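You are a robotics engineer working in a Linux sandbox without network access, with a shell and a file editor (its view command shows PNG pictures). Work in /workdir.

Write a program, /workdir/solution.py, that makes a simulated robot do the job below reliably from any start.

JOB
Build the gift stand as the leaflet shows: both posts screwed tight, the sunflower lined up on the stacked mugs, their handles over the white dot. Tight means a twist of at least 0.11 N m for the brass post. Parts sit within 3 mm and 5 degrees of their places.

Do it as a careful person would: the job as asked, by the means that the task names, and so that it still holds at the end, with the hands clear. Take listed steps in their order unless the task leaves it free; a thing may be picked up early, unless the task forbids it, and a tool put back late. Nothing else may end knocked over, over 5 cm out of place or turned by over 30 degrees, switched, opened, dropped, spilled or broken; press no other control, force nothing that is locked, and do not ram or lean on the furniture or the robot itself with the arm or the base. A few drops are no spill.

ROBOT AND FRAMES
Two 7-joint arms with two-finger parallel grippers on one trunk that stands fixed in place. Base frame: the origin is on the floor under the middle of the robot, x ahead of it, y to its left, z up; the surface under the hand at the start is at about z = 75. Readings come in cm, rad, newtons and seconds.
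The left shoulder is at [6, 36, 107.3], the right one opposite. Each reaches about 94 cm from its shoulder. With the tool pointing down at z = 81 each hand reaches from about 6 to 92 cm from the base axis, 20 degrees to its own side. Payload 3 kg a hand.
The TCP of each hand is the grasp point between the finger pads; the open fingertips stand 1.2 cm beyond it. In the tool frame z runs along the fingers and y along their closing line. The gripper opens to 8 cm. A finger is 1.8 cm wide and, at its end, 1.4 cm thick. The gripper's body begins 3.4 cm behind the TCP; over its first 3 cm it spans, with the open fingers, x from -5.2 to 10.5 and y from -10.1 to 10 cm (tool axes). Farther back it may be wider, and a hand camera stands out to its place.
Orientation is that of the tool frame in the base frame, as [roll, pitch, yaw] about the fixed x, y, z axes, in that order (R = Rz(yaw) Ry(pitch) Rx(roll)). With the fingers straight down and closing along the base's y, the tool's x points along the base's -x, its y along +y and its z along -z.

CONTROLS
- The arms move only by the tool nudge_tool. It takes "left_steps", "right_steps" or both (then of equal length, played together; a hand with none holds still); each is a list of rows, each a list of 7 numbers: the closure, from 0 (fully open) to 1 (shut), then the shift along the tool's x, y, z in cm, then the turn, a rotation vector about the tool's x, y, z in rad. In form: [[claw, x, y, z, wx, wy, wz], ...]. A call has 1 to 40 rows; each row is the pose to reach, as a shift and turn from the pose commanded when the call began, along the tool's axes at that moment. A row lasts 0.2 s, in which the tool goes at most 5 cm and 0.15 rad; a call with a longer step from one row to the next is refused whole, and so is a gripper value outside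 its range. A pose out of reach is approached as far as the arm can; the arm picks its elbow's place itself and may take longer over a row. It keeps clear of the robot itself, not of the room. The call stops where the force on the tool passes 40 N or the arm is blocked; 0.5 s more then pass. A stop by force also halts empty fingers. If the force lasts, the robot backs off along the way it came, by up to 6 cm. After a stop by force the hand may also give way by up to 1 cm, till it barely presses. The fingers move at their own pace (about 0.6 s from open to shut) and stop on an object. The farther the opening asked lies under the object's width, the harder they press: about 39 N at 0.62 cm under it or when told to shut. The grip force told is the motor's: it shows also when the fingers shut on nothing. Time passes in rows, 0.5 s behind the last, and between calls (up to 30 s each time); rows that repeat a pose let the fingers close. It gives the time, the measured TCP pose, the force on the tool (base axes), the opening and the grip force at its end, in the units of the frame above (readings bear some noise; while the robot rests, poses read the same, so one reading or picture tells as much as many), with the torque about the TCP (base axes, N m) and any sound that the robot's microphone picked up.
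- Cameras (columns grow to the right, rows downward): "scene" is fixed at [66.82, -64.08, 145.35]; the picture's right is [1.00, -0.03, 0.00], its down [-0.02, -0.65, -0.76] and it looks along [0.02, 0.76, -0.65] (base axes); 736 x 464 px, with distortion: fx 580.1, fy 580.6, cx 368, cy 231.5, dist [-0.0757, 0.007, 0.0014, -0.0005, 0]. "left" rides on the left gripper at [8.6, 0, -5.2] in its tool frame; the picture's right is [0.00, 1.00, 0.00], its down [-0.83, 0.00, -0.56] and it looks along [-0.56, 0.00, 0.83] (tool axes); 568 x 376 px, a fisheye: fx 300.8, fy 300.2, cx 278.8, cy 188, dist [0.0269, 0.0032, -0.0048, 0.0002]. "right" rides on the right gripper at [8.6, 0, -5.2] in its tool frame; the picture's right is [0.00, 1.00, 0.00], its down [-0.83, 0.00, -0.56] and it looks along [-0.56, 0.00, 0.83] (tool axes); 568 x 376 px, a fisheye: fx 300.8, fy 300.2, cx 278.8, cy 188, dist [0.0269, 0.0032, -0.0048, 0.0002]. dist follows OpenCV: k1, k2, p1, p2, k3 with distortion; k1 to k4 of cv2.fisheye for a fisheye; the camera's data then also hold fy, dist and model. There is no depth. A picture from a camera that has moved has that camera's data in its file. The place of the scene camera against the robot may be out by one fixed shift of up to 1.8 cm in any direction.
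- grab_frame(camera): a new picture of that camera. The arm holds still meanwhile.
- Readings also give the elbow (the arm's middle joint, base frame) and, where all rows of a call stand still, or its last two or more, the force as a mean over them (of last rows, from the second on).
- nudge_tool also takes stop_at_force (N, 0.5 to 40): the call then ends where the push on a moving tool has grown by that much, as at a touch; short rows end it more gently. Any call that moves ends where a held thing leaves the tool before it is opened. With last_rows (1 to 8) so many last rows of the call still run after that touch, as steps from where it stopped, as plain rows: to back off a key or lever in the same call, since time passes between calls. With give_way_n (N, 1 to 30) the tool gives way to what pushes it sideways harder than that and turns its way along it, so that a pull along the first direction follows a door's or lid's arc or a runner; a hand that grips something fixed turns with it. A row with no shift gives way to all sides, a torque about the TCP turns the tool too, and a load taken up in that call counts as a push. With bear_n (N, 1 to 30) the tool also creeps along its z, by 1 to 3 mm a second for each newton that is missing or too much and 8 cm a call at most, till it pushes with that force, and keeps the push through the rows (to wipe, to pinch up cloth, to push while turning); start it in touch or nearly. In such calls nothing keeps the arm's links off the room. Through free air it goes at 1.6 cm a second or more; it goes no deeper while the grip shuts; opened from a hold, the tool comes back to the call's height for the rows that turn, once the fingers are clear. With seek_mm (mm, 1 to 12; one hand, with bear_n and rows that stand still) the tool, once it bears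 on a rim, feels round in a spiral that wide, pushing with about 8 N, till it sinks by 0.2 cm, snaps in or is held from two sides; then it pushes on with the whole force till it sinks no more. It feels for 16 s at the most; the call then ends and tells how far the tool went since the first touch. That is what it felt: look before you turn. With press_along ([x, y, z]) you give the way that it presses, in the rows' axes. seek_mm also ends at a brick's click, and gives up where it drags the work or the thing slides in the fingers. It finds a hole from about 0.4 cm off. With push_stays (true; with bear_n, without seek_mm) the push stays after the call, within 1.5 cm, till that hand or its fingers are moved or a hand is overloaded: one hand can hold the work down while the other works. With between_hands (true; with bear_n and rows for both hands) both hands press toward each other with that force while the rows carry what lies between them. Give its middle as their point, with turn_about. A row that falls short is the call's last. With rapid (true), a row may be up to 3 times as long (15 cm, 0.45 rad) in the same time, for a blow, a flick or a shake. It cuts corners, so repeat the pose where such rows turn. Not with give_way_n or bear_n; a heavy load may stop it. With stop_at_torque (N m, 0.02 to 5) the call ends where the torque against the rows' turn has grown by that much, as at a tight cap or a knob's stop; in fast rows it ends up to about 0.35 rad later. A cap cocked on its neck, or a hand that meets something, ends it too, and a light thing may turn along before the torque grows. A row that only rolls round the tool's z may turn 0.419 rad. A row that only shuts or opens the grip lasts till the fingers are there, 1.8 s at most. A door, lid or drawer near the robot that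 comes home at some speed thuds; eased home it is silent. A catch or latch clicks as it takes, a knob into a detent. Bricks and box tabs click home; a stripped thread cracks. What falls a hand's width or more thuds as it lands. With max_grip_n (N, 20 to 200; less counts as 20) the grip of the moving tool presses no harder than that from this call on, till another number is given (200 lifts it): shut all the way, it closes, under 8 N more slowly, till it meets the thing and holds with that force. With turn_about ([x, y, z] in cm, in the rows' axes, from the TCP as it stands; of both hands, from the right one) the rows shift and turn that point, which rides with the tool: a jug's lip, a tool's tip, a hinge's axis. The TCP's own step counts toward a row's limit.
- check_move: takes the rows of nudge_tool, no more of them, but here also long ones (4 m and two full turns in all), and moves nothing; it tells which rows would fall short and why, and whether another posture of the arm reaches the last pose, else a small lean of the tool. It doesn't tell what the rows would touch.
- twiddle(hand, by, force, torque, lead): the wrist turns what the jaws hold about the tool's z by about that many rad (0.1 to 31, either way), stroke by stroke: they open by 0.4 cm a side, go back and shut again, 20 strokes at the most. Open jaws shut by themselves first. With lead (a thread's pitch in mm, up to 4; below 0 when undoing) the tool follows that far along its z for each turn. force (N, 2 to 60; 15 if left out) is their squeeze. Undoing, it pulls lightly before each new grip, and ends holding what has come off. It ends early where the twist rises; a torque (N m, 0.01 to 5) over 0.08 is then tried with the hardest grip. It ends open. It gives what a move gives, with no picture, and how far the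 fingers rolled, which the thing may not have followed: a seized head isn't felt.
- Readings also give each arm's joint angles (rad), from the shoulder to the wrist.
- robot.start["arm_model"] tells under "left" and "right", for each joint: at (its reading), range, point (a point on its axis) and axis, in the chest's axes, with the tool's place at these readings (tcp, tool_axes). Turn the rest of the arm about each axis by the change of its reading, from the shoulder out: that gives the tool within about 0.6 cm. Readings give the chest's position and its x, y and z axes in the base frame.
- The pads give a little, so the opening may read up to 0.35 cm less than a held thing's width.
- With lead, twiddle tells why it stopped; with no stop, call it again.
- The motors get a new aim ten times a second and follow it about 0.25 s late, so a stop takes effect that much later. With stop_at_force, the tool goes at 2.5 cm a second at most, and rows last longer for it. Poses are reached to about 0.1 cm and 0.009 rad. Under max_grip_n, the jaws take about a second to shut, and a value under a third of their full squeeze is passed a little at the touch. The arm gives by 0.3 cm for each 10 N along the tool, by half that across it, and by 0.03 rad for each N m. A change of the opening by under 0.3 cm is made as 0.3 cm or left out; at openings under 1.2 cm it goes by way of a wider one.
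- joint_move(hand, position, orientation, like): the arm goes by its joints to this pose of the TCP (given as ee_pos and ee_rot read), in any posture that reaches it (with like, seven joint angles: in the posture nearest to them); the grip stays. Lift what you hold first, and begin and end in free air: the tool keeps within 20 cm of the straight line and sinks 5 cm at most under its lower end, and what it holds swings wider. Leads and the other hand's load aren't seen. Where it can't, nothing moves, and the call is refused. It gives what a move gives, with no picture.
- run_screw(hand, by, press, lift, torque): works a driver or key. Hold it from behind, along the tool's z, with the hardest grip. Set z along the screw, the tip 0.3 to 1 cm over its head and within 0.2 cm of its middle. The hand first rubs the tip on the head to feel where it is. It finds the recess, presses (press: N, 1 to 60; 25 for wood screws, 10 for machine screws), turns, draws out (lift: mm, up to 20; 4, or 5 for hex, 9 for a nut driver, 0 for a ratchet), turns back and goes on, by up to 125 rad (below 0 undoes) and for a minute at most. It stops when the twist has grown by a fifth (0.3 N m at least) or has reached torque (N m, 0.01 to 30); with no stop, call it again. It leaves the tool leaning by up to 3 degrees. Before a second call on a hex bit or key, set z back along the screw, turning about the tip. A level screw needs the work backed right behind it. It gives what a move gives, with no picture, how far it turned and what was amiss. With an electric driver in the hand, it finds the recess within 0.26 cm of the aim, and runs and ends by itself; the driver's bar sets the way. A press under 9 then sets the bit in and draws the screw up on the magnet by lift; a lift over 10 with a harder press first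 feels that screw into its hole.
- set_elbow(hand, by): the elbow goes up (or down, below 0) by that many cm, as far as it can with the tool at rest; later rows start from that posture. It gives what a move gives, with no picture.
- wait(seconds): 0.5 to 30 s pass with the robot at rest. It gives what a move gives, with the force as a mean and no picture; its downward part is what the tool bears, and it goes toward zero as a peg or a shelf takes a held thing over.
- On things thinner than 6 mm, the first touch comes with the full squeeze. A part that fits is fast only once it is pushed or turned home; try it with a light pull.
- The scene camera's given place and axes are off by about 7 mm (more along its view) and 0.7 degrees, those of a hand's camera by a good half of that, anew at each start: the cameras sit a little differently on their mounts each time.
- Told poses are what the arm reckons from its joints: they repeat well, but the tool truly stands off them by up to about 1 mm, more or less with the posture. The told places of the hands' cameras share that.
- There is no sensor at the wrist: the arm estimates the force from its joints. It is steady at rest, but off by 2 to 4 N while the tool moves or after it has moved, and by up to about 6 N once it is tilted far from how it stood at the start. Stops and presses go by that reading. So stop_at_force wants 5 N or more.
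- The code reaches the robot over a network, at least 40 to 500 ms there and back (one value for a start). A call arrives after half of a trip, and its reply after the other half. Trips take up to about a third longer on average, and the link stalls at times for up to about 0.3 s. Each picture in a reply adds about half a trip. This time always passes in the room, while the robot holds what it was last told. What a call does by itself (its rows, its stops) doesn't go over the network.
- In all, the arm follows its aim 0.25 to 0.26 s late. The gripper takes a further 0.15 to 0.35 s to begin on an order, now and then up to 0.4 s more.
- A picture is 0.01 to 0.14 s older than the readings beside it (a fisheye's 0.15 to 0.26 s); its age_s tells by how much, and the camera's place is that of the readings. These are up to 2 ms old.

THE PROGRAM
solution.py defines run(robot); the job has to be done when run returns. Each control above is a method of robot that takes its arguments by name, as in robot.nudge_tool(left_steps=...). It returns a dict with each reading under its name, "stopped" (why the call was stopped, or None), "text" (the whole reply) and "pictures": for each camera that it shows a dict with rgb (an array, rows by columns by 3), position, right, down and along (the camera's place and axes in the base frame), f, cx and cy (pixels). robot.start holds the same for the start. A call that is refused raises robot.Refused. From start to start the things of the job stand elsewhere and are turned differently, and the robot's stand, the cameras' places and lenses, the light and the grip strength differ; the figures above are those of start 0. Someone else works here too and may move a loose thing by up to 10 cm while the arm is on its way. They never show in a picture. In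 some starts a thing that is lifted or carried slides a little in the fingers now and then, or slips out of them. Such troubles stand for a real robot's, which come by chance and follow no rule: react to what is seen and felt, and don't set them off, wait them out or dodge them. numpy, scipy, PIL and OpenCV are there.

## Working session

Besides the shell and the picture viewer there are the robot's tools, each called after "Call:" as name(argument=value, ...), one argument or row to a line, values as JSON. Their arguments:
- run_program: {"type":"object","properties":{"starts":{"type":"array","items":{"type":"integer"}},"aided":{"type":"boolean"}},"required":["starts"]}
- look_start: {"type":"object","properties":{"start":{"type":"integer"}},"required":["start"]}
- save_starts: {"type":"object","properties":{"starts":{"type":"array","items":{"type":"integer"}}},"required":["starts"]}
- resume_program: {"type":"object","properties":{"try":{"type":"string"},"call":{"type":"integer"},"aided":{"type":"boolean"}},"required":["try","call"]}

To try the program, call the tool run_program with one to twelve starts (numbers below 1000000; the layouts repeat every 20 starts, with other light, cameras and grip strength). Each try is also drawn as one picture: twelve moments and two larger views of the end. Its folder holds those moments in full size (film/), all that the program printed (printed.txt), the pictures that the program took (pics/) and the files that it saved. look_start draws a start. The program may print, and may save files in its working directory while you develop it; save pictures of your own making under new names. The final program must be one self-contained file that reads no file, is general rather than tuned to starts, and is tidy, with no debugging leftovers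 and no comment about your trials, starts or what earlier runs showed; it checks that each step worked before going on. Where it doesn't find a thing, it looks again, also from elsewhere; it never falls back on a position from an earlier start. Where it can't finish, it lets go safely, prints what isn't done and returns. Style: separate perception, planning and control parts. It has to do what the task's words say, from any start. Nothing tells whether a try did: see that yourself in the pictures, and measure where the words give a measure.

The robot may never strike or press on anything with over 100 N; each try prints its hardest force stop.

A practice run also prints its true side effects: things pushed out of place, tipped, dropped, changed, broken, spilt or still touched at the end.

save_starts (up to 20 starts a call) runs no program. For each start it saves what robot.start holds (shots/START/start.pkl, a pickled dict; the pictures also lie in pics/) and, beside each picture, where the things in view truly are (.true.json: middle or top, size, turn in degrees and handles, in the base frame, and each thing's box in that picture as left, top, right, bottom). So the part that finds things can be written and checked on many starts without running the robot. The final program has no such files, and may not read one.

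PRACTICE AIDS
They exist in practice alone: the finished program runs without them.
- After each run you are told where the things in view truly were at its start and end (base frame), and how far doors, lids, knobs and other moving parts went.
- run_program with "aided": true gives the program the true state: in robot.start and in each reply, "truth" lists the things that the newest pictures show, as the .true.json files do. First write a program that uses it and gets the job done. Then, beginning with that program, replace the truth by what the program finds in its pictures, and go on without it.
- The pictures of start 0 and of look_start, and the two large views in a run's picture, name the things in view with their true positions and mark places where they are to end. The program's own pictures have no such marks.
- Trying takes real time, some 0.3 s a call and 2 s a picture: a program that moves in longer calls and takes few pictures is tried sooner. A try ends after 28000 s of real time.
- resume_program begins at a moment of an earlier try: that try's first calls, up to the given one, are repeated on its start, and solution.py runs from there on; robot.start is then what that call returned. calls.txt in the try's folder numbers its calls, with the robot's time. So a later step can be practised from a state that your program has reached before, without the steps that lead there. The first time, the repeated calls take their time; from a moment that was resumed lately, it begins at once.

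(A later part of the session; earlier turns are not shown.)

```bash
cd /workdir && cat src/f_arm.py src/h_control.py
```

```text
# ======================================================================================
# Planning: what the arms reach, and ways that keep clear of things
# ======================================================================================

UPPER_ARM, FOREARM, FOREARM_SKEW = 32.66, 39.28, 12.1 * DEG
FLANGE_BACK, WRIST_OFFSET, LINK_RADIUS = 20.7, 8.8, 6.0
ROLL_MIDDLE, JOINT_TRAVEL, SINGULAR_BEND = 45 * DEG, 164 * DEG, -0.25
TRAVEL_MARGINS, MARGIN_SLOPES = np.array([1.5, 6.0]), np.array([0.1, 0.4])
SLIDE_ROOM = 2.0


@dataclass
class Posture:
    """An arm's posture with the elbow up. Its ease is 1 well within the arm's limits and 0 at one."""
    flange: np.ndarray
    wrist: np.ndarray
    elbow: np.ndarray
    roll: np.ndarray
    ease: np.ndarray


@dataclass(frozen=True)
class Arm:
    """Rolls count about the tool's z, toward the side on which the last joint has more travel."""
    side: str
    sign: int

    @property
    def shoulder(self):
        return np.array([6, 36 * self.sign, 107.3])

    def posture(self, tools):
        fingers = tools[..., :3, 2]
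        flange, outward = tools[..., :3, 3] - FLANGE_BACK * fingers, 0 * fingers
        for _ in range(4):
            wrist = flange - WRIST_OFFSET * outward
            stretch, ahead = np.linalg.norm(wrist - self.shoulder, axis=-1), unit(wrist - self.shoulder)
            up = unit(Z - ahead[..., 2:] * ahead)
            cosine = (stretch ** 2 + FOREARM ** 2 - UPPER_ARM ** 2) / (2 * stretch * FOREARM)
            rise = np.arccos(np.minimum(cosine, 1))[..., None]
            forearm = ahead * np.cos(rise + FOREARM_SKEW) - up * np.sin(rise + FOREARM_SKEW)
            outward = unit(forearm - dot(forearm, fingers)[..., None] * fingers - SINGULAR_BEND * outward)
        elbow = wrist - FOREARM * (ahead * np.cos(rise) - up * np.sin(rise))
        roll = np.arctan2(dot(outward, tools[..., :3, 1]), -dot(outward, tools[..., :3, 0]))
        roll = wrap(self.sign * roll - ROLL_MIDDLE)
        bend = np.arctan2(dot(forearm, outward), dot(forearm, fingers)) - SINGULAR_BEND
        swivel = np.arccos(np.clip(dot(np.cross(outward, fingers), np.cross(up, ahead)), -1, 1))
        wrist_room = bend * np.sin(np.minimum(JOINT_TRAVEL - swivel, np.pi / 2))
        ease = np.minimum.reduce([(UPPER_ARM + FOREARM - stretch) / 2.5, (JOINT_TRAVEL - np.abs(roll)) / 0.4,
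                                  (wrist_room - 0.3) / 0.5, np.ones_like(bend)])
        return Posture(flange, wrist, elbow, roll + ROLL_MIDDLE, ease)

    def parts(self, tool, opening):
        """The hand and the links behind it, as things."""
        posture = self.posture(tool)
        links = [(posture.flange, posture.wrist), (posture.wrist, posture.elbow)]
        return [Thing("arm", hand_shape(round(opening, 1)), tool),
                *(Thing("arm", shape, pose(start, rot(swing(Z, end - start))))
                  for shape, (start, end) in zip(LINKS, links))]

    def unrolled(self, position, lean):
        azimuth = np.arctan2(*(position - self.shoulder)[1::-1])
        return rot([*lean, 0]) @ rot(Z * azimuth) @ TOOL_DOWN

    def coordinates(self, tool):
        """Position, lean and roll: straight lines in these keep the last joint within its travel."""
        lean = swing(-Z, tool[:3, 2])[:2]
        roll = self.sign * yaw_of(self.unrolled(tool[:3, 3], lean).T @ tool[:3, :3])
        joint = self.posture(tool).roll
        return np.r_[tool[:3, 3], lean, joint + wrap(roll - joint)]

    def leg(self, start, end, step, turn):
        """Poses from one (left out) to another, no further apart than a step and a turn."""
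        first, last = self.coordinates(start), self.coordinates(end)
        count = max(1, int(np.ceil(gap(start, end)[0] / step)))
        while True:
            poses = [pose(at[:3], self.unrolled(at[:3], at[3:5]) @ rot(Z * self.sign * at[5]))
                     for at in np.linspace(first, last, count + 1)]
            widest = max(gap(a, b)[1] for a, b in zip(poses, poses[1:]))
            if widest <= turn:
                return poses[1:]
            count = int(count * widest / turn) + 1


ARMS = [Arm("left", 1), Arm("right", -1)]
LINKS = [Shape([rod(2 * LINK_RADIUS - 1, -4, WRIST_OFFSET + 4)]), Shape([rod(2 * LINK_RADIUS, -4, FOREARM)])]


class Room:
    """The table's height and the things on it that the arms must keep clear of."""

    def __init__(self, table, things):
        self.table, self.points = table, surface_of(things)

    def area(self):
        """The polygon that the things' feet span, which is surely table."""
        return cv2.convexHull(np.float32(self.points[self.points[:, 2] < self.table + 1, :2]))[:, 0]

    def margins(self, arm, tool, opening, load=None):
        """How far an arm and its load, should that slide down, are from the things, and how high over the table."""
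        parts = arm.parts(tool, opening)
        if load:
            parts += [load.at(shifted(tool @ load.local, -sag * Z)) for sag in (0, SLIDE_ROOM)]
        height = min(apply(part.frame, part.shape.corners)[:, 2].min() for part in parts) - self.table
        return np.array([min(separation(part, self.points) for part in parts), height])

    def clearance(self, arm, tool, opening):
        return min(self.margins(arm, tool, opening) * (1, 4))


def detours(arm, tool):
    back = unit((arm.shoulder - tool[:3, 3]) * (1, 1, 0))
    return [shifted(tool, back * far + Z * high) for far in (0, 7, 15) for high in (0, 4, 9, 15, 22)]


def routes(room, arm, start, end, opening, load=None):
    """Yields lists of waypoints from one tool pose to another, the shortest clear one first."""
    ends = [(tool, room.margins(arm, tool, opening, load)) for tool in (start, end)]
    nodes = detours(arm, start) + detours(arm, end)
    last = len(nodes) // 2

    def passable(tool, share):
        need = np.min([TRAVEL_MARGINS, *(have - 0.25 + MARGIN_SLOPES * gap(tool, at)[0] for at, have in ends)], 0)
        return (arm.posture(tool).ease > -0.25
                and np.all(room.margins(arm, tool, opening, load) > np.minimum(need, share * need)))

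    @lru_cache(None)
    def clear(first, second, share):
        return first == second or all(passable(tool, share)
                                      for tool in arm.leg(nodes[first], nodes[second], 1.5, 0.12)[::-1])

    def length(chain):
        return sum(gap(nodes[a], nodes[b])[0] + (a != b) for a, b in zip(chain, chain[1:]))

    chains = sorted(((0, out, back, last) for out in range(last) for back in range(last, len(nodes))), key=length)
    for share in (1.0, 0.4):
        for _, out, back, _ in chains:
            if clear(0, out, share) and clear(back, last, share) and clear(out, back, share):
                yield [nodes[index] for index in dict.fromkeys((out, back, last)) if index]


# ======================================================================================
# Control: one hand
# ======================================================================================

MOST_ROWS, WIDEST_TURN = 40, 2.0
TRAVEL_STEP, TRAVEL_TURN = 3.0, 0.12
TOUCH_FORCE = 6.0
LEAST_PLAY = 0.08
STROKE_STEP, THREAD_TURNS, TIGHT_TWIST = 7.5 * DEG, 4, 0.13
GIVE = 0.02


class Mishap(Exception):
    """A step went wrong in a way that looking again and trying again may put right."""

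    def __init__(self, what, lost=None):
        super().__init__(what)
        self.lost = lost


class Hand:
    """Moves an arm by tool poses in the base frame, and keeps its latest readings.

    aim is the commanded pose, frame the measured one, and load the part that it holds.
    """

    def __init__(self, robot, arm):
        self.robot, self.arm, self.mount = robot, arm, Offset()
        self.load, self.load_width, self.opening = None, 0.0, FULL_OPENING
        self.read(robot.start)
        self.aim = self.frame

    def read(self, reply):
        position, angles, self.force, self.torque, self.width, self.joints, self.elbow = (
            reply[f"{self.arm.side}_{name}"]
            for name in ("ee_pos", "ee_rot", "force", "wrist_torque", "grip_width", "joint angles", "elbow"))
        self.frame = pose(position, Rotation.from_euler("xyz", angles).as_matrix())
        self.stopped = reply.get("stopped")

    def parts(self, tool=None):
        return self.arm.parts(self.frame if tool is None else tool, self.width)

    def rows(self, poses, openings):
        """The poses as rows for the robot, with turns that grow on past half a revolution."""
        rows, turn = [], np.zeros(3)
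        for step, opening in zip(inverse(self.aim) @ np.array(poses), openings):
            short = rotvec_of(step)
            turn = min(short, short - 2 * np.pi * unit(short), key=lambda other: np.linalg.norm(other - turn))
            rows.append([1 - opening / FULL_OPENING, *step[:3, 3].tolist(), *turn.tolist()])
        return {f"{self.arm.side}_steps": rows}

    def play(self, poses, openings=None, **options):
        """Goes through the poses; tells whether the last one was reached without a stop."""
        openings = openings or [self.opening] * len(poses)
        while poses:
            chunk = list(itertools.takewhile(lambda tool: gap(self.aim, tool)[1] < WIDEST_TURN, poses[:MOST_ROWS]))
            poses, widths, openings = poses[len(chunk):], openings[:len(chunk)], openings[len(chunk):]
            self.read(self.robot.nudge_tool(**self.rows(chunk, widths), **options))
            self.aim = self.reached([self.aim, *chunk]) if self.stopped else chunk[-1]
            self.opening = widths[-1]
            self.check_load()
            distance, angle = gap(self.aim, self.frame)
            if distance > 0.6 or angle > 0.05:
                self.aim = self.frame
                return False
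            if self.stopped:
                return False
        return True

    def check_load(self):
        if self.load and (self.width < self.load_width / 2 or "left the tool" in (self.stopped or "")):
            part = self.load
            self.unload()
            raise Mishap(f"the {part.name} slipped out of the fingers", lost=part)

    def take(self, part, grasp):
        """Notes a part as held by a grasp, with the fingers having centred it along their closing line."""
        miss = inverse(part.frame @ grasp.tool) @ self.frame
        held = grasp.tool @ pose(miss[:3, 3] * (1, 0, 1), rot(rotvec_of(miss) * Y))
        self.load, self.load_width, part.carrier, part.local = part, self.width, self, inverse(held)

    def unload(self):
        if self.load:
            self.load.ride(None)
        self.load = None

    def reached(self, path):
        """The pose on a path that is nearest to the measured one, which is what a stop leaves commanded."""
        poses = [between(a, b, share) for a, b in zip(path, path[1:]) for share in np.linspace(0, 1, 11)]
        return min(poses, key=lambda tool: np.dot(gap(tool, self.frame), (1, 10)))

    def rest(self):
        """Lets the arm come to rest, and brings the aim toward the pose that is then measured."""
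        self.read(self.robot.wait(seconds=0.8))
        self.aim = between(self.aim, self.frame, 0.3)
        self.check_load()

    def grip(self, opening):
        if opening != self.opening:
            self.play([self.aim], [opening])

    def release(self, opening, retreat):
        self.unload()
        self.grip(opening)
        self.slide(shifted(self.aim, retreat), force=10.0)

    def wrench(self):
        """The level force on the tool and the torque about the vertical, at rest."""
        self.read(self.robot.wait(seconds=0.5))
        return np.r_[self.force[:2], self.torque[2]]

    def bear(self, poses, force, **options):
        """Goes through poses while bearing down with a force."""
        self.play(poses, bear_n=force, press_along=(-Z @ self.aim[:3, :3]).tolist(), **options)
        self.aim = self.frame

    def slide(self, goal, step=0.5, force=None):
        """Goes straight to a pose, or until the push has grown by a force; tells whether it got there."""
        distance, angle = gap(self.aim, goal)
        count = int(max(distance / step, angle / (0.1 * min(step, 1)))) + 1
        poses = [between(self.aim, goal, share) for share in np.linspace(0, 1, count + 1)[1:]]
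        return self.play(poses, **({"stop_at_force": force} if force else {}))

    def lower(self, goal, seat):
        """Lowers the load into a seat, whose heights count from a tool pose; tells whether it went in."""
        def seated():
            return self.frame[2, 3] - goal[2, 3] < seat.rest + 0.22

        heights = [seat.rim + 0.4]
        while heights[-1] > seat.last:
            sliding = seat.rest + 0.6 < heights[-1] < seat.rim - 0.4
            heights.append(max(heights[-1] - (0.3 if sliding else 0.1), seat.last))
        path = [shifted(goal, height * Z) for height in heights]
        if self.slide(path[0], 0.4, TOUCH_FORCE) and self.play(path[1:], stop_at_force=TOUCH_FORCE):
            return True
        if not self.stopped:
            raise Mishap(f"the {self.arm.side} arm does not reach down to the seat")
        if not seated() and seat.play < LEAST_PLAY and self.frame[2, 3] < path[0][2, 3]:
            self.bear([self.aim] * 2, 8.0, seek_mm=2)
        return seated()

    def set_down(self, table):
        height = apply(self.load.frame, self.load.shape.corners)[:, 2].min() - table
        self.slide(shifted(self.aim, -height * Z), 0.4, TOUCH_FORCE)
        self.release(min(self.width + 1, FULL_OPENING), STAND_OFF * Z)

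    def drag(self, drag):
        """Bears with the shut fingertips on a thing, draws it along, and rises off it."""
        self.slide(shifted(drag.tool, 0.5 * Z), 0.5, TOUCH_FORCE)
        self.slide(shifted(drag.tool, -0.5 * Z), 0.1, TOUCH_FORCE)
        shares = np.linspace(0, 1, min(MOST_ROWS, int(np.linalg.norm(drag.shift) / 0.25)))
        self.bear([shifted(self.aim, share * drag.shift) for share in shares], TOUCH_FORCE)
        self.slide(shifted(self.aim, STAND_OFF * Z))

    def stroke(self, path, steps, grasp):
        """Turns a post by some steps of a path and lets go; gives the push and the twist that it bore back."""
        behind = min(range(len(path)), key=lambda index: gap(path[index], self.aim)[1])
        shut = [*path[:steps + 1], path[steps]]
        done = self.play([*path[behind::-1], *shut], [grasp.release] * (behind + 1) + [0.0] * len(shut))
        if not done or abs(self.width - grasp.width) > 0.5:
            raise Mishap("a stroke on the post went wrong")
        held = self.wrench()
        self.grip(grasp.release)
        return held - self.wrench()

    def tighten(self, path, grasp):
        """Screws in a post by strokes along a path of poses, a stroke step apart; tells whether it got tight.

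        The path follows the post's push, so as to stay on its axis. Once the post is home, the fingers slip on it.
        """
        longest, felt = len(path) - 1, 0
        running = [longest] * round(THREAD_TURNS * 2 * np.pi / STROKE_STEP / longest)
        tightening = [max(2, min(longest, 8) - count % 4) for count in range(24)]
        for count, steps in enumerate(running + tightening, 1 - len(running)):
            *push, twist = self.stroke(path, steps, grasp)
            path = [shifted(tool, GIVE * np.r_[push, 0]) for tool in path]
            felt += count > 0 and twist > TIGHT_TWIST
            if felt >= 2 and count >= 3:
                return True
        return False

    def along(self, waypoints):
        legs = zip([self.aim, *waypoints], waypoints)
        return [tool for start, end in legs for tool in (*self.arm.leg(start, end, TRAVEL_STEP, TRAVEL_TURN), end)]

    def reaches(self, poses):
        rows = self.rows(poses[::-(len(poses) // MOST_ROWS + 1)][::-1], itertools.repeat(self.opening))
        return "fall short" not in self.robot.check_move(**rows)["text"]

    def travel(self, goal, room):
        """Goes to a pose by a way that keeps clear of the room; tells whether there was one."""
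        ways = routes(room, self.arm, self.aim, goal, self.width, self.load)
        paths = (self.along(waypoints) for waypoints in itertools.islice(ways, 8))
        path = next(filter(self.reaches, paths), None)
        if path and not self.play(path):
            raise Mishap(f"the {self.arm.side} arm was stopped on its way")
        return path is not None

    def twisted(self):
        """Whether the shoulder or the wrist stands the wrong way round, or the elbow is not where plans expect it."""
        astray = np.linalg.norm(self.elbow - self.arm.posture(self.frame).elbow)
        return abs(self.joints[0]) > 2 or self.joints[5] < SINGULAR_BEND or astray > 24

    def untwist(self, goal):
        """Goes by the joints, through free air, to a pose in which the elbow is up."""
        like = [0.0, 0.0, 0.0, 2.2, 0.0, 1.0, -float(self.arm.posture(goal).roll)]
        angles = Rotation.from_matrix(goal[:3, :3]).as_euler("xyz").tolist()
        with contextlib.suppress(self.robot.Refused):
            self.read(self.robot.joint_move(
                hand=self.arm.side, position=goal[:3, 3].tolist(), orientation=angles, like=like))
            self.aim = self.frame
            self.check_load()
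```

```bash
cd /workdir && cat src/g_plan.py
```

```text
# ======================================================================================
# Planning: grasps, and transfers of a part from one place to another
# ======================================================================================

PAD_MIDDLE = 0.25
STAND_OFF, LEAST_LIFT, HOVER = 5.0, 3.0, 1.0 + SLIDE_ROOM
POST_HOLD = (0, 0, 18.3)
LEAST_CLEARANCE, AMPLE_CLEARANCE, CLEARANCE_WORTH = 0.1, 0.7, 1.5
HOPELESS = -9.0
IN_PLACE = ((pose(), 0.0),)


@dataclass(eq=False)
class Grasp:
    """The tool's pose in a part's frame, the part's width there, and the openings before and after."""
    tool: np.ndarray
    width: float
    opening: float
    release: float
    merit: float


def grasp(point, azimuth, pitch, camera_up, widths, merit):
    axes = tool_axes(azimuth * DEG, pitch * DEG, camera_up)
    return Grasp(pose(point - PAD_MIDDLE * axes[:, 2], axes), *widths, merit)


def post_grasp(pitch, camera_up):
    return grasp(POST_HOLD, 0, pitch, camera_up, (2.1, 4.5, 3.4), -0.01 * abs(pitch - 25) - 0.2 * camera_up)


def mug_grasps():
    """Grasps across the body and, for a mug at the end of the reach, short ones and ones over the handle."""
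    for side in (0, 180):
        for azimuth in range(side - 60, side + 61, 10):
            for pitch in (0, 15, 30, 42, 52):
                yield grasp((0, 0, 3.9), azimuth, pitch, True, (5.5, 8.0, 7.0), -0.01 * abs(pitch - 35))
            for pitch in (10, 20, 30):
                yield grasp((0, 0, 3.9), azimuth, pitch, False, (5.5, 8.0, 7.0), -0.3 - 0.01 * abs(pitch - 15))
            for pitch in (45, 52, 60):
                yield grasp(4.1 * Z - 0.55 * heading(azimuth * DEG), azimuth, pitch, True, (5.5, 8.0, 7.0), -0.6)
        for azimuth, pitch in itertools.product((80, 90, 100), (45, 52, 60)):
            yield grasp((0.9, 0, 3.3), side + azimuth, pitch, True, (7.25, 8.0, 8.0), -0.7)


def coaster_grasps():
    """Grasps by the faces at the near corner, and from above by the edges."""
    for (x, z), pitch in itertools.product(((-2.0, 6.35), (-2.8, 6.35), (-2.9, 6.8)), (20, 25, 35, 45, 55)):
        yield grasp((x, 0, z), 0, pitch, True, (0.5, 1.4, 1.3), -0.01 * abs(pitch - 40) - 0.5 * (z - 6.35))
    for azimuth, pitch in itertools.product((-90, 90), (0, 10, 20, 30, 40)):
        yield grasp((0, 0, 5.9), azimuth, pitch, False, (7.0, 8.0, 7.8), -0.01 * abs(pitch - 10))


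def bar_grasps():
    """Grasps across the bar anywhere along it, also with the fingers barely open for a tight spot."""
    for y, (tips, opening) in itertools.product(np.arange(-11, 11.1, 0.5), ((0.2, 4.0), (0.3, 2.9))):
        for pitch, camera_up in [*((up, True) for up in (0, 15, 30, 40)), *((down, False) for down in (0, 10, 20))]:
            height = tips + (FINGER_TIP - PAD_MIDDLE) * np.cos(pitch * DEG) + 0.9 * np.sin(pitch * DEG)
            merit = 0.2 * (opening - 4) - 0.02 * abs(y) - (0.004 if camera_up else 0.01) * pitch
            yield grasp((0, y, height), -90, pitch, camera_up, (2.4, opening, opening), merit)


def spoon_grasps():
    """Grasps by the bowl's faces, at pitches that leave the handle in the camera's sight."""
    for pitch, camera_up in ((22, True), (32, True), (15, False), (25, False), (35, False)):
        for height in (9.3, 9.6):
            merit = -0.01 * abs(pitch - 25) - 0.2 * camera_up + 0.7 * (9.3 - height)
            yield grasp((-0.25, 0, height), 0, pitch, camera_up, (0.4, 1.8, 1.3), merit)


def turns_about_z(count):
    return np.array([upright((0, 0, 0), 2 * np.pi * index / count) for index in range(count)])


@dataclass
class Seat:
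    """On its way down a part meets the rim, then comes to rest, at these heights over its place.

    It goes in when it is off by less than the play. It is lowered to the last height, or till it is stopped,
    and then moved by the sway against the wall toward which it leans.
    """
    rim: float
    rest: float
    play: float
    last: float = -0.5
    sway: float = 0.0


@dataclass
class Handling:
    """How a kind of part is held, which of its poses look alike, and how it is seated on the stand.

    The leeway lists, with their merits, the poses against its place in which it may be let go.
    A coaster is let go leaning a little on a wall: with its foot mid-slot, it leans least whichever way it tips.
    """
    grasps: list
    symmetries: np.ndarray
    seat: Seat
    leeway: tuple = IN_PLACE


TABLE_SEAT = Seat(0.0, 0.0, 0.5)
HANDLING = {
    POST: Handling([post_grasp(pitch, True) for pitch in range(25, 46, 5)], turns_about_z(24),
                   Seat(1.2, 0.4, 0.15, -0.1)),
    MUG: Handling(list(mug_grasps()), turns_about_z(1), Seat(RECESS_DEPTH, 0.0, 0.1)),
    COASTER: Handling(list(coaster_grasps()), turns_about_z(1), Seat(SLOT_DEPTH, 0.0, 0.05, 0.08, 0.13),
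                      [(pose(high * Z, rot(X * lean * DEG)), -high) for high in (0, 0.5) for lean in (-1.7, 1.7)]),
    BAR: Handling(list(bar_grasps()), turns_about_z(2), Seat(1.5, 0.0, 0.1),
                  [(pose(rotation=rot(Y * tilt * DEG)), 0.05 * tilt) for tilt in (0, -3, -6)]),
    SPOON: Handling(list(spoon_grasps()), turns_about_z(1), Seat(7.2, 0.0, 0.18, 0.12))}
SCREW_GRASPS = [post_grasp(pitch, up) for pitch in (15, 25, 35, 45) for up in (False, True)]


@dataclass
class Access:
    """A way for an arm to get at a part at a site, with the shift from there to the stand-off.

    Against the site, the part is held in the pose held, and settles into the pose alike when it is let go.
    """
    site: object
    arm: Arm
    grasp: Grasp
    held: np.ndarray
    alike: np.ndarray
    retreat: np.ndarray
    score: float

    @property
    def frame(self):
        return self.site.part.frame @ self.held

    @property
    def tool(self):
        return self.frame @ self.grasp.tool


def ease_at(arm, frames, grasps, lift):
    """For each grasp and frame: the arm's ease at the grasp and with the part lifted."""
    tools = frames[None] @ np.array([one.tool for one in grasps])[:, None]
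    return np.minimum(arm.posture(tools).ease, arm.posture(pose(lift * Z) @ tools).ease)


def lift_of(room, part):
    """How far a part must be lifted to be well free of what it stands in or between."""
    return next((height + SLIDE_ROOM for height in np.arange(LEAST_LIFT - SLIDE_ROOM, 9.1, 0.5)
                 if separation(part.at(shifted(part.frame, height * Z)), room.points) > 0.9), LEAST_LIFT)


class Site:
    """Where a part is to be put into a seat, or else taken from, with the ways to get at it by each key (arm, grasp).

    A key counts less for each time that it is among the doubted ones.
    hopes gives the best score that a key can have, as far as is known.
    """

    def __init__(self, room, part, seat=None, leeway=IN_PLACE, grasps=None, doubted=(), lift=None):
        grasps, symmetries = grasps or HANDLING[part.shape].grasps, HANDLING[part.shape].symmetries
        self.room, self.part, self.taking, self.leeway = room, replace(part), seat is None, leeway
        self.lift = lift or (seat.rim + HOVER if seat else lift_of(room, part))
        self.seat = seat or Seat(self.lift - HOVER, 0.0, 0.12, 0.05)
        offsets, merits = zip(*leeway)
        self.variants = [(offset @ alike, alike) for offset in offsets for alike in symmetries]
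        self.frames, merits = part.frame @ np.array(self.variants)[:, 0], np.repeat(merits, len(symmetries))
        self.scores, self.found = {}, {}
        for arm in ARMS:
            for one, ease in zip(grasps, ease_at(arm, self.frames, grasps, self.lift)):
                if ease.max() > 0:
                    merit = merits + one.merit - 0.5 * doubted.count((arm, one))
                    self.scores[arm, one] = np.where(ease > 0, np.sqrt(np.abs(ease)) + merit, HOPELESS)
        self.hopes = {key: scores.max() + CLEARANCE_WORTH for key, scores in self.scores.items()}

    def access(self, key):
        if key not in self.found:
            best, scores = None, self.scores[key]
            for index in np.argsort(-scores):
                if scores[index] > HOPELESS and (best is None or best.score < scores[index] + CLEARANCE_WORTH - 0.1):
                    new = self.examine(*key, index)
                    best = new if new and (best is None or new.score > best.score) else best
            self.found[key], self.hopes[key] = best, best.score if best else HOPELESS
        return self.found[key]

    def access_as_held(self, arm, one):
        """The best way, if any, to put the part here with a grasp that was not planned."""
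        site = Site(self.room, self.part, self.seat, self.leeway, [one])
        return site.access((arm, one)) if (arm, one) in site.scores else None

    def examine(self, arm, one, index):
        frame = self.frames[index]
        tool, opening = frame @ one.tool, one.opening if self.taking else one.release
        if separation(Thing("hand", hand_shape(opening), tool), self.room.points, LEAST_CLEARANCE) < LEAST_CLEARANCE:
            return None
        own = self.part.at(frame).surface()

        def clearance(shifts, opening, least, leaving):
            for there in (shifted(tool, shift) for shift in shifts):
                if least > LEAST_CLEARANCE:
                    least = min(least, self.room.clearance(arm, there, opening))
                    if leaving:
                        apart = separation(arm.parts(there, opening)[0], own, AMPLE_CLEARANCE)
                        least = least if apart > (opening - one.width) / 2 - 0.05 else min(least, apart)
            return least

        least = clearance([0 * Z], opening, AMPLE_CLEARANCE, True)
        least = clearance(np.outer((0.3, 1), self.lift * Z), one.width, least, False)
        best, retreat = LEAST_CLEARANCE, None
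        for way in (-tool[:3, 2], Z, unit(-tool[:3, 2] * (1, 1, 0) + 0.2 * Z)):
            if best < least - 0.03 and arm.posture(shifted(tool, STAND_OFF * way)).ease > 0:
                have = clearance(np.outer((0.8, 2.2, STAND_OFF), way), opening, least, True)
                best, retreat = (have, STAND_OFF * way) if have > best + 0.02 else (best, retreat)
        if retreat is not None:
            score = self.scores[arm, one][index] + CLEARANCE_WORTH * best / AMPLE_CLEARANCE
            return Access(self, arm, one, *self.variants[index], retreat, score)

    def leading(self, count):
        """Some of the best accesses."""
        keys = sorted(self.hopes, key=self.hopes.get, reverse=True)
        return list(itertools.islice(filter(None, map(self.access, keys)), count))

    def best(self):
        """The score of the best access."""
        while self.hopes and (key := max(self.hopes, key=self.hopes.get)) not in self.found:
            self.access(key)
        return max(self.hopes.values(), default=HOPELESS)


@dataclass
class Transfer:
    pick: Access
    put: Access
    score: float


@dataclass
class Move:
    """A part's move to its place, with the best way to make it if there is any."""
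    part: Thing
    source: Site
    target: Site
    way: Transfer

    @property
    def score(self):
        return self.way.score if self.way else HOPELESS


def joint_score(*scores):
    return 0.7 * min(scores) + 0.15 * sum(scores) if min(scores) > HOPELESS else HOPELESS


def transfers(source, target):
    """Yields the ways to carry a part between two sites with one grasp, the best first."""
    def hope(key):
        return joint_score(source.hopes.get(key, HOPELESS), target.hopes[key])

    hopes = {key: hope(key) for key in target.hopes if hope(key) > HOPELESS}
    while hopes:
        key = max(hopes, key=hopes.get)
        expected = hopes.pop(key)
        if source.access(key) and target.access(key):
            if hope(key) > expected - 0.05:
                yield Transfer(source.access(key), target.access(key), hope(key))
            else:
                hopes[key] = hope(key)


def depth_in(area, points):
    return min(cv2.pointPolygonTest(area, (float(x), float(y)), True) for x, y, _ in points)


def free_spots(room, part, area):
    """Upright poses of a part on free table within an area, and how roomy each is."""
    low = room.points[room.points[:, 2] < room.table + 10] * (1, 1, 0)
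    places = [np.r_[area.mean(0), 0] + shift for shift in lattice(0.7 * np.ptp(area, axis=0), 2.0)]
    spots = [part.at(pose(place + room.table * Z) @ turn)
             for place in places if depth_in(area, [place]) > 1.5 and np.linalg.norm(low - place, axis=1).min() > 2.5
             for turn in turns_about_z(24)[:24 // len(HANDLING[part.shape].symmetries)]]
    spots = [spot for spot in spots if depth_in(area, apply(spot.frame, part.shape.corners)) > -4]
    space = np.array([separation(spot, room.points, 5) for spot in spots])
    return np.array([spot.frame for spot in spots])[space > 1.3], space[space > 1.3]


def stopover(source, target, area):
    """The best transfer to a free spot in an area of the table, scored with the way on from there to the target."""
    part, symmetries = source.part, HANDLING[source.part.shape].symmetries
    spots, space = free_spots(target.room, part, area)
    frames, ends = (spots[:, None] @ symmetries).reshape(-1, 4, 4), []
    for site in (source, target):
        hope = np.full(len(spots), HOPELESS)
        for end in site.leading(40):
            ease = ease_at(end.arm, frames, [end.grasp], LEAST_LIFT).reshape(len(spots), -1).max(1)
            score = np.minimum(end.score, CLEARANCE_WORTH + ease + end.grasp.merit) + 0.1 * ease
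            hope = np.maximum(hope, np.where(ease > 0.2, score, HOPELESS))
        ends.append(hope)
    hopes, best = np.min(ends, 0) + 0.05 * (np.sum(ends, 0) + space), None
    for _ in range(40):
        index = np.argmax(hopes)
        if hopes[index] < -5 or best and best.score > hopes[index] - 0.6:
            break
        spot = part.at(spots[index])
        alike = np.linalg.norm((spots - spots[index])[:, :2, (0, 3)] * (8, 1), axis=(1, 2)) < 4.5
        hopes[alike], hopes[index] = hopes[alike] - 0.15, HOPELESS
        onward = next(transfers(Site(target.room, spot), target), None)
        there = onward and next(transfers(source, Site(source.room, spot, TABLE_SEAT)), None)
        if there and not (best and best.score > joint_score(there.score, onward.score)):
            best = replace(there, score=joint_score(there.score, onward.score))
    return best


@dataclass
class Drag:
    """Shut fingertips bear on a part at this tool pose, and draw it along by the shift."""
    arm: Arm
    tool: np.ndarray
    shift: np.ndarray


def presses(room, bar, shift):
    """Yields the drags that shift a bar, as (score, drag)."""
    for arm, turn, y, lean in itertools.product(ARMS, turns_about_z(2), range(-10, 11, 2), range(-20, 21, 5)):
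        axes = tool_axes(0, lean * DEG)
        tool = bar.frame @ turn @ pose((0, y, 1.2) - FINGER_TIP * axes[:, 2], axes)
        path = [shifted(tool, share * shift) for share in np.linspace(0, 1, 7)]
        path += [shifted(end, height * Z) for end in (path[0], path[-1]) for height in (2, STAND_OFF)]
        if arm.posture(np.array(path)).ease.min() > 0.3:
            least = min(room.clearance(arm, there, 0.0) for there in path)
            lead = np.dot(tool[:3, 3] - bar.position, unit(shift))
            if least > LEAST_CLEARANCE:
                yield min(least, 1.0) + 0.03 * lead - 0.015 * abs(lean), Drag(arm, tool, shift)


def drag_of(room, bar, area):
    """The shortest drag, if there is one, that draws a hemmed-in bar lengthwise to where it is well grasped."""
    for length in sorted(range(-12, 13), key=abs)[1:]:
        there = bar.at(shifted(bar.frame, length * bar.frame[:3, 1]))
        if separation(there, room.points) > -0.1 and depth_in(area, [there.position]) > 3:
            if Site(room, there).best() > 1.5:
                for _, drag in best_first(presses(room, bar, there.position - bar.position)):
                    return drag


def stroke_of(site):
    """The accesses along the best clockwise arc, a multiple of 30 degrees long, on which an arm can turn a post."""
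    arcs = [(0, [])]
    for (arm, one), scores in site.scores.items():
        rolls = arm.posture(site.frames @ one.tool).roll
        ways = [site.examine(arm, one, index) if score > HOPELESS else None for index, score in enumerate(scores)]
        for start, count in itertools.product(range(len(ways)), (3, 5, 7)):
            indices = start - np.arange(count)
            arc, haste = [ways[index] for index in indices], np.abs(np.diff(rolls[indices])).max()
            if all(arc) and haste < 0.65:
                arcs.append((min(way.score for way in arc) + 0.3 * count - haste, arc))
    return best_first(arcs)[0][1]


# ======================================================================================
# Planning: where to look from
# ======================================================================================

CAMERA_DIP, VIEW_CLEARANCE = 56, 4.0

# Where the hands' cameras look over the kit from: the eye's place from the base, azimuth, pitch, camera up.
SURVEYS = {
    "left": [((-20, 8, 29), -15, 0, False), ((-6, 18, 30), -105, 0, False),
             ((-2, 14, 35), -10, 34, True), ((-16, 10, 32), -10, 34, True)],
    "right": [((-24, -24, 29), 30, 0, False), ((-10, -34, 31), 100, 0, False),
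              ((-2, -12, 36), 15, 34, True), ((-15, -10, 33), 15, 34, True)]}


def lookout(arm, eye, azimuth, pitch, camera_up):
    """The tool pose that puts the camera at the eye, turned off the azimuth as far as the arm needs."""
    turns = [tool_axes((azimuth + off) * DEG, pitch * DEG, camera_up) for off in (0, 10, -10, 20, -20, 35, -35)]
    tools = [pose(eye - axes @ CAMERA[:3, 3], axes) for axes in turns]
    return max(tools, key=lambda tool: min(arm.posture(tool).ease, 0.3))


def vantages(arm, room, blockers, points, direction):
    """Yields clear tool poses from which an arm's camera sees some points along a direction, the best first."""
    scored = []
    for azimuth, dip, distance in itertools.product(range(-150, 151, 15), (22, 32, 45, 60), (24, 32, 42)):
        axes = tool_axes(azimuth * DEG, (CAMERA_DIP - dip) * DEG, False)
        sight = axes @ CAMERA[:3, 2]
        eye = points.mean(0) - distance * sight
        tool = pose(eye - axes @ CAMERA[:3, 3], axes)
        if (ease := arm.posture(tool).ease) > 0.25:
            shown = 1 - np.any([thing.hides(eye, points) for thing in blockers], axis=0).mean()
            scored.append((shown + 0.7 * abs(sight @ direction) + 0.3 * min(ease, 0.7) - 0.012 * distance, tool))
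    for _, tool in best_first(scored):
        apart = min(separation(part, room.points, VIEW_CLEARANCE) for part in arm.parts(tool, FULL_OPENING))
        if apart >= VIEW_CLEARANCE and room.margins(arm, tool, FULL_OPENING)[1] > TRAVEL_MARGINS[1]:
            yield tool


def parking(arm, tool):
    """A pose out of the other arm's and the fixed camera's way, with the hand rolled much as it is."""
    roll = np.clip(arm.coordinates(tool)[5], 0, np.pi)
    position = np.array([46, 41 * arm.sign, 106])
    return pose(position, arm.unrolled(position, (0, 0)) @ rot(Z * arm.sign * roll))
```

```bash
cd /workdir && cat src/i_job.py
```

```text
# ======================================================================================
# The job
# ======================================================================================

PLACE_SLACK, TURN_SLACK = 0.3, 4.3 * DEG
FAIR_SCORE, WORTHWHILE = 1.25, 0.3
PATIENCE, LEAST_BELIEF = 8, 0.4
DITHER = [(0, 0), (0, 0), (0, 1), (0, -1), (1, 0), (-1, 0), (1, 1), (-1, -1), (1, -1), (-1, 1), (0, 2), (0, -2)]


class Job:
    """things is what is known to be on the table; placed gives the place of each part that is on the stand."""

    def __init__(self, robot):
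        self.robot, self.mount = robot, Offset()
        self.hands = {arm: Hand(robot, arm) for arm in ARMS}
        self.things, self.placed, self.area = {}, {}, None
        self.tried, self.loose_post, self.last_loss = [], None, TABLE_GUESS

    @property
    def base(self):
        return self.things["base"]

    @property
    def table(self):
        """The table's height or, until that is known, a height that is well above the things on it."""
        return self.base.position[2] - BASE_HEIGHT if self.things else TABLE_GUESS[2] + 22

    def room(self, without=None, moved=(), more=()):
        """The room without one thing, with some parts as if they were moved, and with more things."""
        things = {**self.things, **{part.name: part for part in moved}}
        return Room(self.table, [*(things[name] for name in things if not without or name != without.name), *more])

    def partner(self, hand):
        return next(other for other in self.hands.values() if other is not hand)

    def go(self, hand, goal):
        """Brings a hand to a pose; if its posture is in the way or turns out twisted, by way of its parking."""
        room = self.room(hand.load, more=self.partner(hand).parts())
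        if not hand.travel(goal, room) or hand.twisted():
            aside = parking(hand.arm, hand.aim)
            if hand.travel(aside, room) or hand.twisted():
                hand.untwist(aside)
            if not hand.travel(goal, room):
                raise Mishap(f"the {hand.arm.side} arm has no clear way")

    def park(self, hand):
        goal = parking(hand.arm, hand.aim)
        if gap(hand.aim, goal)[0] > 1:
            self.go(hand, goal)

    def lead(self, hand, goal):
        """Brings a hand to a pose, once the other one is out of its way."""
        self.park(self.partner(hand))
        self.go(hand, goal)

    # Looking

    def look(self, hand=None):
        """A view from a hand's camera, once the hand rests, or from the fixed camera."""
        if hand:
            hand.rest()
        camera = hand.arm.side if hand else "scene"
        picture = self.robot.grab_frame(camera=camera)["pictures"][camera]
        arms = [part for other in self.hands.values() for part in other.parts()]
        return View(picture, hand and hand.frame, (hand or self).mount, arms, self.things)

    def inspect(self, hands, carrier):
        """Views from some hands, None being the fixed camera; a carrier is refitted to them."""
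        views = [self.look(hand) for hand in hands]
        if carrier and track_carrier(views, carrier) < 0.25:
            raise Mishap(f"the {carrier.name} does not show")
        return views

    def watch(self, hand, access):
        """Brings the other hand to where it sees a hand's load and its place from the side; gives it if it could."""
        watcher, load = self.partner(hand), hand.load
        tool = access.frame @ inverse(load.local)
        room = self.room(more=[*hand.parts(), *hand.parts(tool), *hand.parts(shifted(tool, access.retreat))])
        blockers = [*hand.parts(), *(thing for thing in self.things.values() if thing is not load)]
        points = surface_of([load, load.at(access.frame)])[::5]
        for goal in itertools.islice(vantages(watcher.arm, room, blockers, points, tool[:3, 1]), 4):
            with contextlib.suppress(Mishap):
                self.go(watcher, goal)
                watcher.grip(FULL_OPENING)
                return watcher

    def survey(self):
        """Finds the base, looks over the table around it from both hands, and finds the kit in those views."""
        for hand in self.hands.values():
            self.park(hand)
        fixed = self.look()
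        views = [fixed]
        for _ in range(3):
            base, views = find_base(views), []
            for hand in self.hands.values():
                for eye, *turn in SURVEYS[hand.arm.side]:
                    self.lead(hand, lookout(hand.arm, base.position + eye, *turn))
                    views.append(self.look(hand))
            if calibrate(views, base):
                break
        else:
            raise Mishap("the base was not found")
        self.things["base"] = base
        find_kit(views, self.things)
        calibrate_fixed(fixed)
        self.area = self.room().area()

    def search(self, attempt):
        """Looks for missing parts from one lookout after another, and from other ones with each attempt."""
        centre = self.base.position + 4 * Z + 4 * heading(2.4 * attempt)
        lookouts = [(arm, lookout(arm, centre + eye, *turn)) for arm in ARMS for eye, *turn in SURVEYS[arm.side]]
        lookouts.sort(key=lambda entry: np.linalg.norm((entry[1] @ CAMERA)[:3, 3] - self.last_loss))
        views = []
        while missing := [name for name in PARTS if name not in self.things]:
            if not lookouts:
                raise Mishap(f"the {missing[0]} was not found")
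            arm, tool = lookouts.pop(0)
            self.lead(self.hands[arm], tool)
            views = [self.look(self.hands[arm]), *views[:2]]
            find_kit([*views, self.look()], self.things)

    # Handling one part

    def locate(self, hand, part):
        """Refits a part that a hand is about to grasp; a post on its stud goes by the stand alone."""
        views = self.inspect([hand], part.carrier)
        if part is not self.loose_post:
            if (track_seated(views, part, part.frame) if part.carrier else track_resting(views, part)) < LEAST_BELIEF:
                raise Mishap(f"the {part.name} is not where it was", lost=part)

    def approach(self, part, access):
        """Brings the open fingers around a part; gives the hand."""
        hand, planned = self.hands[access.arm], access.frame
        self.tried.append((access.arm, access.grasp))
        hand.grip(access.grasp.opening)
        self.lead(hand, shifted(access.tool, access.retreat))
        part.frame = planned
        self.locate(hand, part)
        distance, angle = gap(part.frame, planned)
        if distance > 1.0 or angle > 0.2:
            self.tried.clear()
            raise Mishap(f"the {part.name} lies otherwise than planned")
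        access.site.part.frame = part.frame @ inverse(access.held)
        hand.slide(shifted(access.tool, access.retreat), 1.0)
        if not hand.slide(access.tool, force=8.0):
            hand.slide(shifted(access.tool, access.retreat))
            raise Mishap(f"the fingers met something on their way to the {part.name}")
        return hand

    def replan(self, hand, access):
        """An access that suits the way in which the part really lies in the fingers."""
        held = replace(access.grasp, tool=inverse(hand.load.local))
        distance, angle = gap(held.tool, access.grasp.tool)
        if distance > 0.4 or angle > 0.06:
            access = access.site.access_as_held(hand.arm, held)
        if not access:
            raise Mishap(f"the {hand.load.name} has slid too far in the fingers")
        return access

    def insert(self, hand, access):
        """Lowers the held part into its seat, watched from two sides; gives the watcher and the access as used."""
        part, seat, hover, watcher = hand.load, access.site.seat, access.site.lift * Z, None

        def tool(shift):
            return shifted(access.frame, shift) @ inverse(part.local)

        def astray():
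            distance, angle = gap(hand.aim, tool(hover))
            return distance > 0.7 or angle > 0.06

        for offset in DITHER:
            if astray():
                self.lead(hand, tool(hover))
                watcher = self.watch(hand, access)
            if track_held(self.inspect([hand, watcher], access.site.part.carrier), part) < 0.3:
                raise Mishap(f"the {part.name} does not show in the fingers")
            access = self.replan(hand, access)
            if not astray():
                if hand.lower(tool([*np.multiply(offset, seat.play), 0]), seat):
                    return watcher, access
                hand.slide(tool(hover), 0.4, 2 * TOUCH_FORCE)
        raise Mishap(f"the {part.name} does not go into its seat")

    def put(self, hand, access):
        """Seats the held part, lets go of it, and looks whether it sits there."""
        part, site = hand.load, access.site
        watcher, access = self.insert(hand, access)
        if site.seat.sway:
            lean = (access.frame @ inverse(access.alike))[:3, 2] - site.part.frame[:3, 2]
            hand.slide(shifted(hand.aim, site.seat.sway * unit(lean)))
        hand.release(access.grasp.release, access.retreat)
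        part.frame = part.frame @ inverse(access.alike)
        part.ride(site.part.carrier)
        views = self.inspect([hand, watcher], part.carrier)
        seated = part.at(shifted(site.part.frame, site.seat.rest * Z))
        if track_seated(views, part, seated.frame) < LEAST_BELIEF:
            raise Mishap(f"the {part.name} did not stay where it was put", lost=part)
        off = np.linalg.norm(part.centre - seated.centre) > PLACE_SLACK or gap(part.frame, seated.frame)[1] > TURN_SLACK
        if off and part.carrier:
            raise Mishap(f"the {part.name} sits off its place")

    def put_back(self, hand, access):
        """Puts the held part where it was taken from or, failing that, sets it down there by feel."""
        part = hand.load
        try:
            track_held([self.look(hand), self.look()], part)
            self.put(hand, self.replan(hand, access))
        except Mishap:
            if not hand.load:
                raise
            self.lead(hand, shifted(access.tool, (access.site.lift + SLIDE_ROOM) * Z))
            hand.set_down(self.table)
            raise Mishap(f"the {part.name} had to be set down", lost=part) from None

    def carry(self, part, way):
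        """Takes a part and puts it; if that fails with the part in the hand, puts it back."""
        hand, grasp = self.approach(part, way.pick), way.pick.grasp
        hand.grip(0.0)
        if abs(hand.width - grasp.width + 0.1) > 0.35:
            hand.release(grasp.opening, way.pick.retreat)
            raise Mishap(f"the fingers did not get hold of the {part.name}")
        hand.take(part, grasp)
        try:
            if not hand.slide(shifted(hand.aim, way.pick.site.lift * Z), force=15.0):
                raise Mishap(f"the {part.name} did not come free")
            self.put(hand, way.put)
        except Mishap:
            if hand.load:
                self.put_back(hand, way.pick)
            raise
        self.tried.clear()

    def screw(self, post):
        """Runs a post down its thread, and strokes on until the fingers slip on it with more twist than is asked."""
        arc = stroke_of(Site(self.room(post), post, grasps=SCREW_GRASPS, doubted=self.tried, lift=0.1))
        if not arc:
            raise Mishap(f"no arm can turn the {post.name}")
        hand = self.approach(post, arc[0])
        path = [turned(hand.aim, -Z * STROKE_STEP * index, apply(post.frame, POST_HOLD))
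                for index in range(2 * len(arc) - 1)]
        while len(path) > 5 and not hand.reaches(path):
            path = path[:-2]
        try:
            tight = hand.tighten(path, arc[0].grasp)
        finally:
            hand.release(arc[0].grasp.opening, min(arc, key=lambda way: gap(way.tool, hand.frame)[1]).retreat)
        if not tight:
            raise Mishap(f"the {post.name} did not get tight")
        post.local, self.loose_post = self.placed[post.name], None
        self.tried.clear()
        self.inspect([hand], self.base)

    def draw_out(self, bar):
        """Drags a bar that no grasp gets at to where one does; tells whether there was a way to."""
        drag = drag_of(self.room(bar), bar, self.area)
        if drag:
            hand = self.hands[drag.arm]
            hand.grip(0.0)
            self.lead(hand, shifted(drag.tool, STAND_OFF * Z))
            hand.drag(drag)
            bar.frame = shifted(bar.frame, drag.shift)
            if track_resting([self.look(hand), self.look()], bar) < LEAST_BELIEF:
                raise Mishap("the bar did not follow the fingers", lost=bar)
        return drag is not None

    # The leaflet's steps

    def places(self, step):
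        """A step's places that are still free, each as a part in it."""
        like, taken = self.things[step.names[0]], [self.placed[name] for name in step.names if name in self.placed]
        return [Thing(like.name, like.shape, place, self.things[step.carrier])
                for place in step.places if not any(place is other for other in taken)]

    def source(self, part, moved=()):
        return Site(self.room(part, moved), part, doubted=self.tried)

    def target(self, part, place, moved=()):
        return Site(self.room(part, moved), place, HANDLING[part.shape].seat, HANDLING[part.shape].leeway)

    def moves(self, parts, places, moved=()):
        """For each of the places, the best move of each of some like parts to it."""
        sources = {part: self.source(part, moved) for part in parts}
        targets = [self.target(parts[0], place, moved) for place in places]
        return [[Move(part, source, target, next(transfers(source, target), None)) for part, source in sources.items()]
                for target in targets]

    def next_move(self, parts, places):
        """The best move to the hardest place or, of the last two, the first of the best pair of moves."""
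        def pair_score(move):
            last = self.moves([part for part in parts if part is not move.part],
                              [place for place in places if place.local is not move.target.part.local],
                              [move.part.at(move.target.part.frame)])[0][0]
            return joint_score(move.score, last.score), move.score

        table = self.moves(parts, places)
        if len(parts) == 2:
            return max(itertools.chain(*table), key=lambda move: (move.way is not None, *pair_score(move)))
        return min((max(row, key=lambda move: move.score) for row in table), key=lambda move: move.score)

    def stage(self, part, source, target, score):
        """Moves a part to a spot from where it goes to the target with a clearly better score, if there is one."""
        way = stopover(source, target, self.area)
        if way and way.score > score + WORTHWHILE:
            self.carry(part, way)
            return True

    def make_way(self, step):
        """Moves to a stopover each later part that would be hard to get at once a step's parts are on the stand."""
        coming = [self.things[name].at(place.frame) for name, place in zip(step.names, self.places(step))]
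        for later in STEPS[STEPS.index(step) + 1:]:
            part = self.things[later.names[0]]
            if part.shape in (MUG, BAR) and (score := self.source(part, coming).best()) < FAIR_SCORE:
                if (source := self.source(part)).best() > score + WORTHWHILE:
                    self.stage(part, source, self.target(part, self.places(later)[0], coming), score)

    def advance(self, move):
        """Brings a part to its place or, where it is hard to get there, nearer to that."""
        part, place = move.part, move.target.part.local
        if move.score < FAIR_SCORE and part.shape in (MUG, BAR):
            if self.stage(part, move.source, move.target, move.score):
                return
        if not move.way:
            if part.shape is BAR and self.draw_out(part):
                return
            raise Mishap(f"no grasp brings the {part.name} to its place")
        self.carry(part, move.way)
        self.placed[part.name] = place
        if part.shape is POST:
            self.loose_post, part.local = part, shifted(place, move.target.seat.rest * Z)

    def work_on(self, step):
        if self.loose_post:
            self.screw(self.loose_post)
            return
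        parts = [self.things[name] for name in step.names if name not in self.placed]
        if len(parts) == len(step.names):
            self.make_way(step)
        self.advance(self.next_move(parts, self.places(step)))

    def undone(self):
        return [name for name in PARTS if name not in self.placed or self.things[name] is self.loose_post]

    def recover(self, mishap):
        if mishap.lost:
            self.tried.clear()
            self.last_loss = self.things.pop(mishap.lost.name).position
            hand = min(self.hands.values(), key=lambda hand: np.linalg.norm(hand.frame[:3, 3] - self.last_loss))
            hand.slide(shifted(hand.aim, 6 * Z), force=10.0)

    def build(self):
        for step in STEPS:
            mishaps, rounds = 0, itertools.count()
            while set(step.names) & set(self.undone()):
                try:
                    self.search(mishaps)
                    self.work_on(step)
                except Mishap as mishap:
                    mishaps += 1
                    if mishaps > PATIENCE or any(hand.load for hand in self.hands.values()):
                        raise
                    self.recover(mishap)
                if next(rounds) > 3 * PATIENCE:
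                    raise Mishap(f"the {step.names[0]} gets no nearer to its place")

    def finish(self):
        """Sets down what is still held, and takes the hands away."""
        for hand in self.hands.values():
            if hand.load:
                hand.set_down(self.table)
        for hand in self.hands.values():
            self.park(hand)


def run(robot):
    job = Job(robot)
    for stages in ((job.survey, job.build), (job.finish,)):
        try:
            for stage in stages:
                stage()
        except (Mishap, robot.Refused) as trouble:
            print(f"Stopped: {trouble}.")
    print(f"Not done: {', '.join(job.undone())}." if job.undone() else "The gift stand is built.")
```

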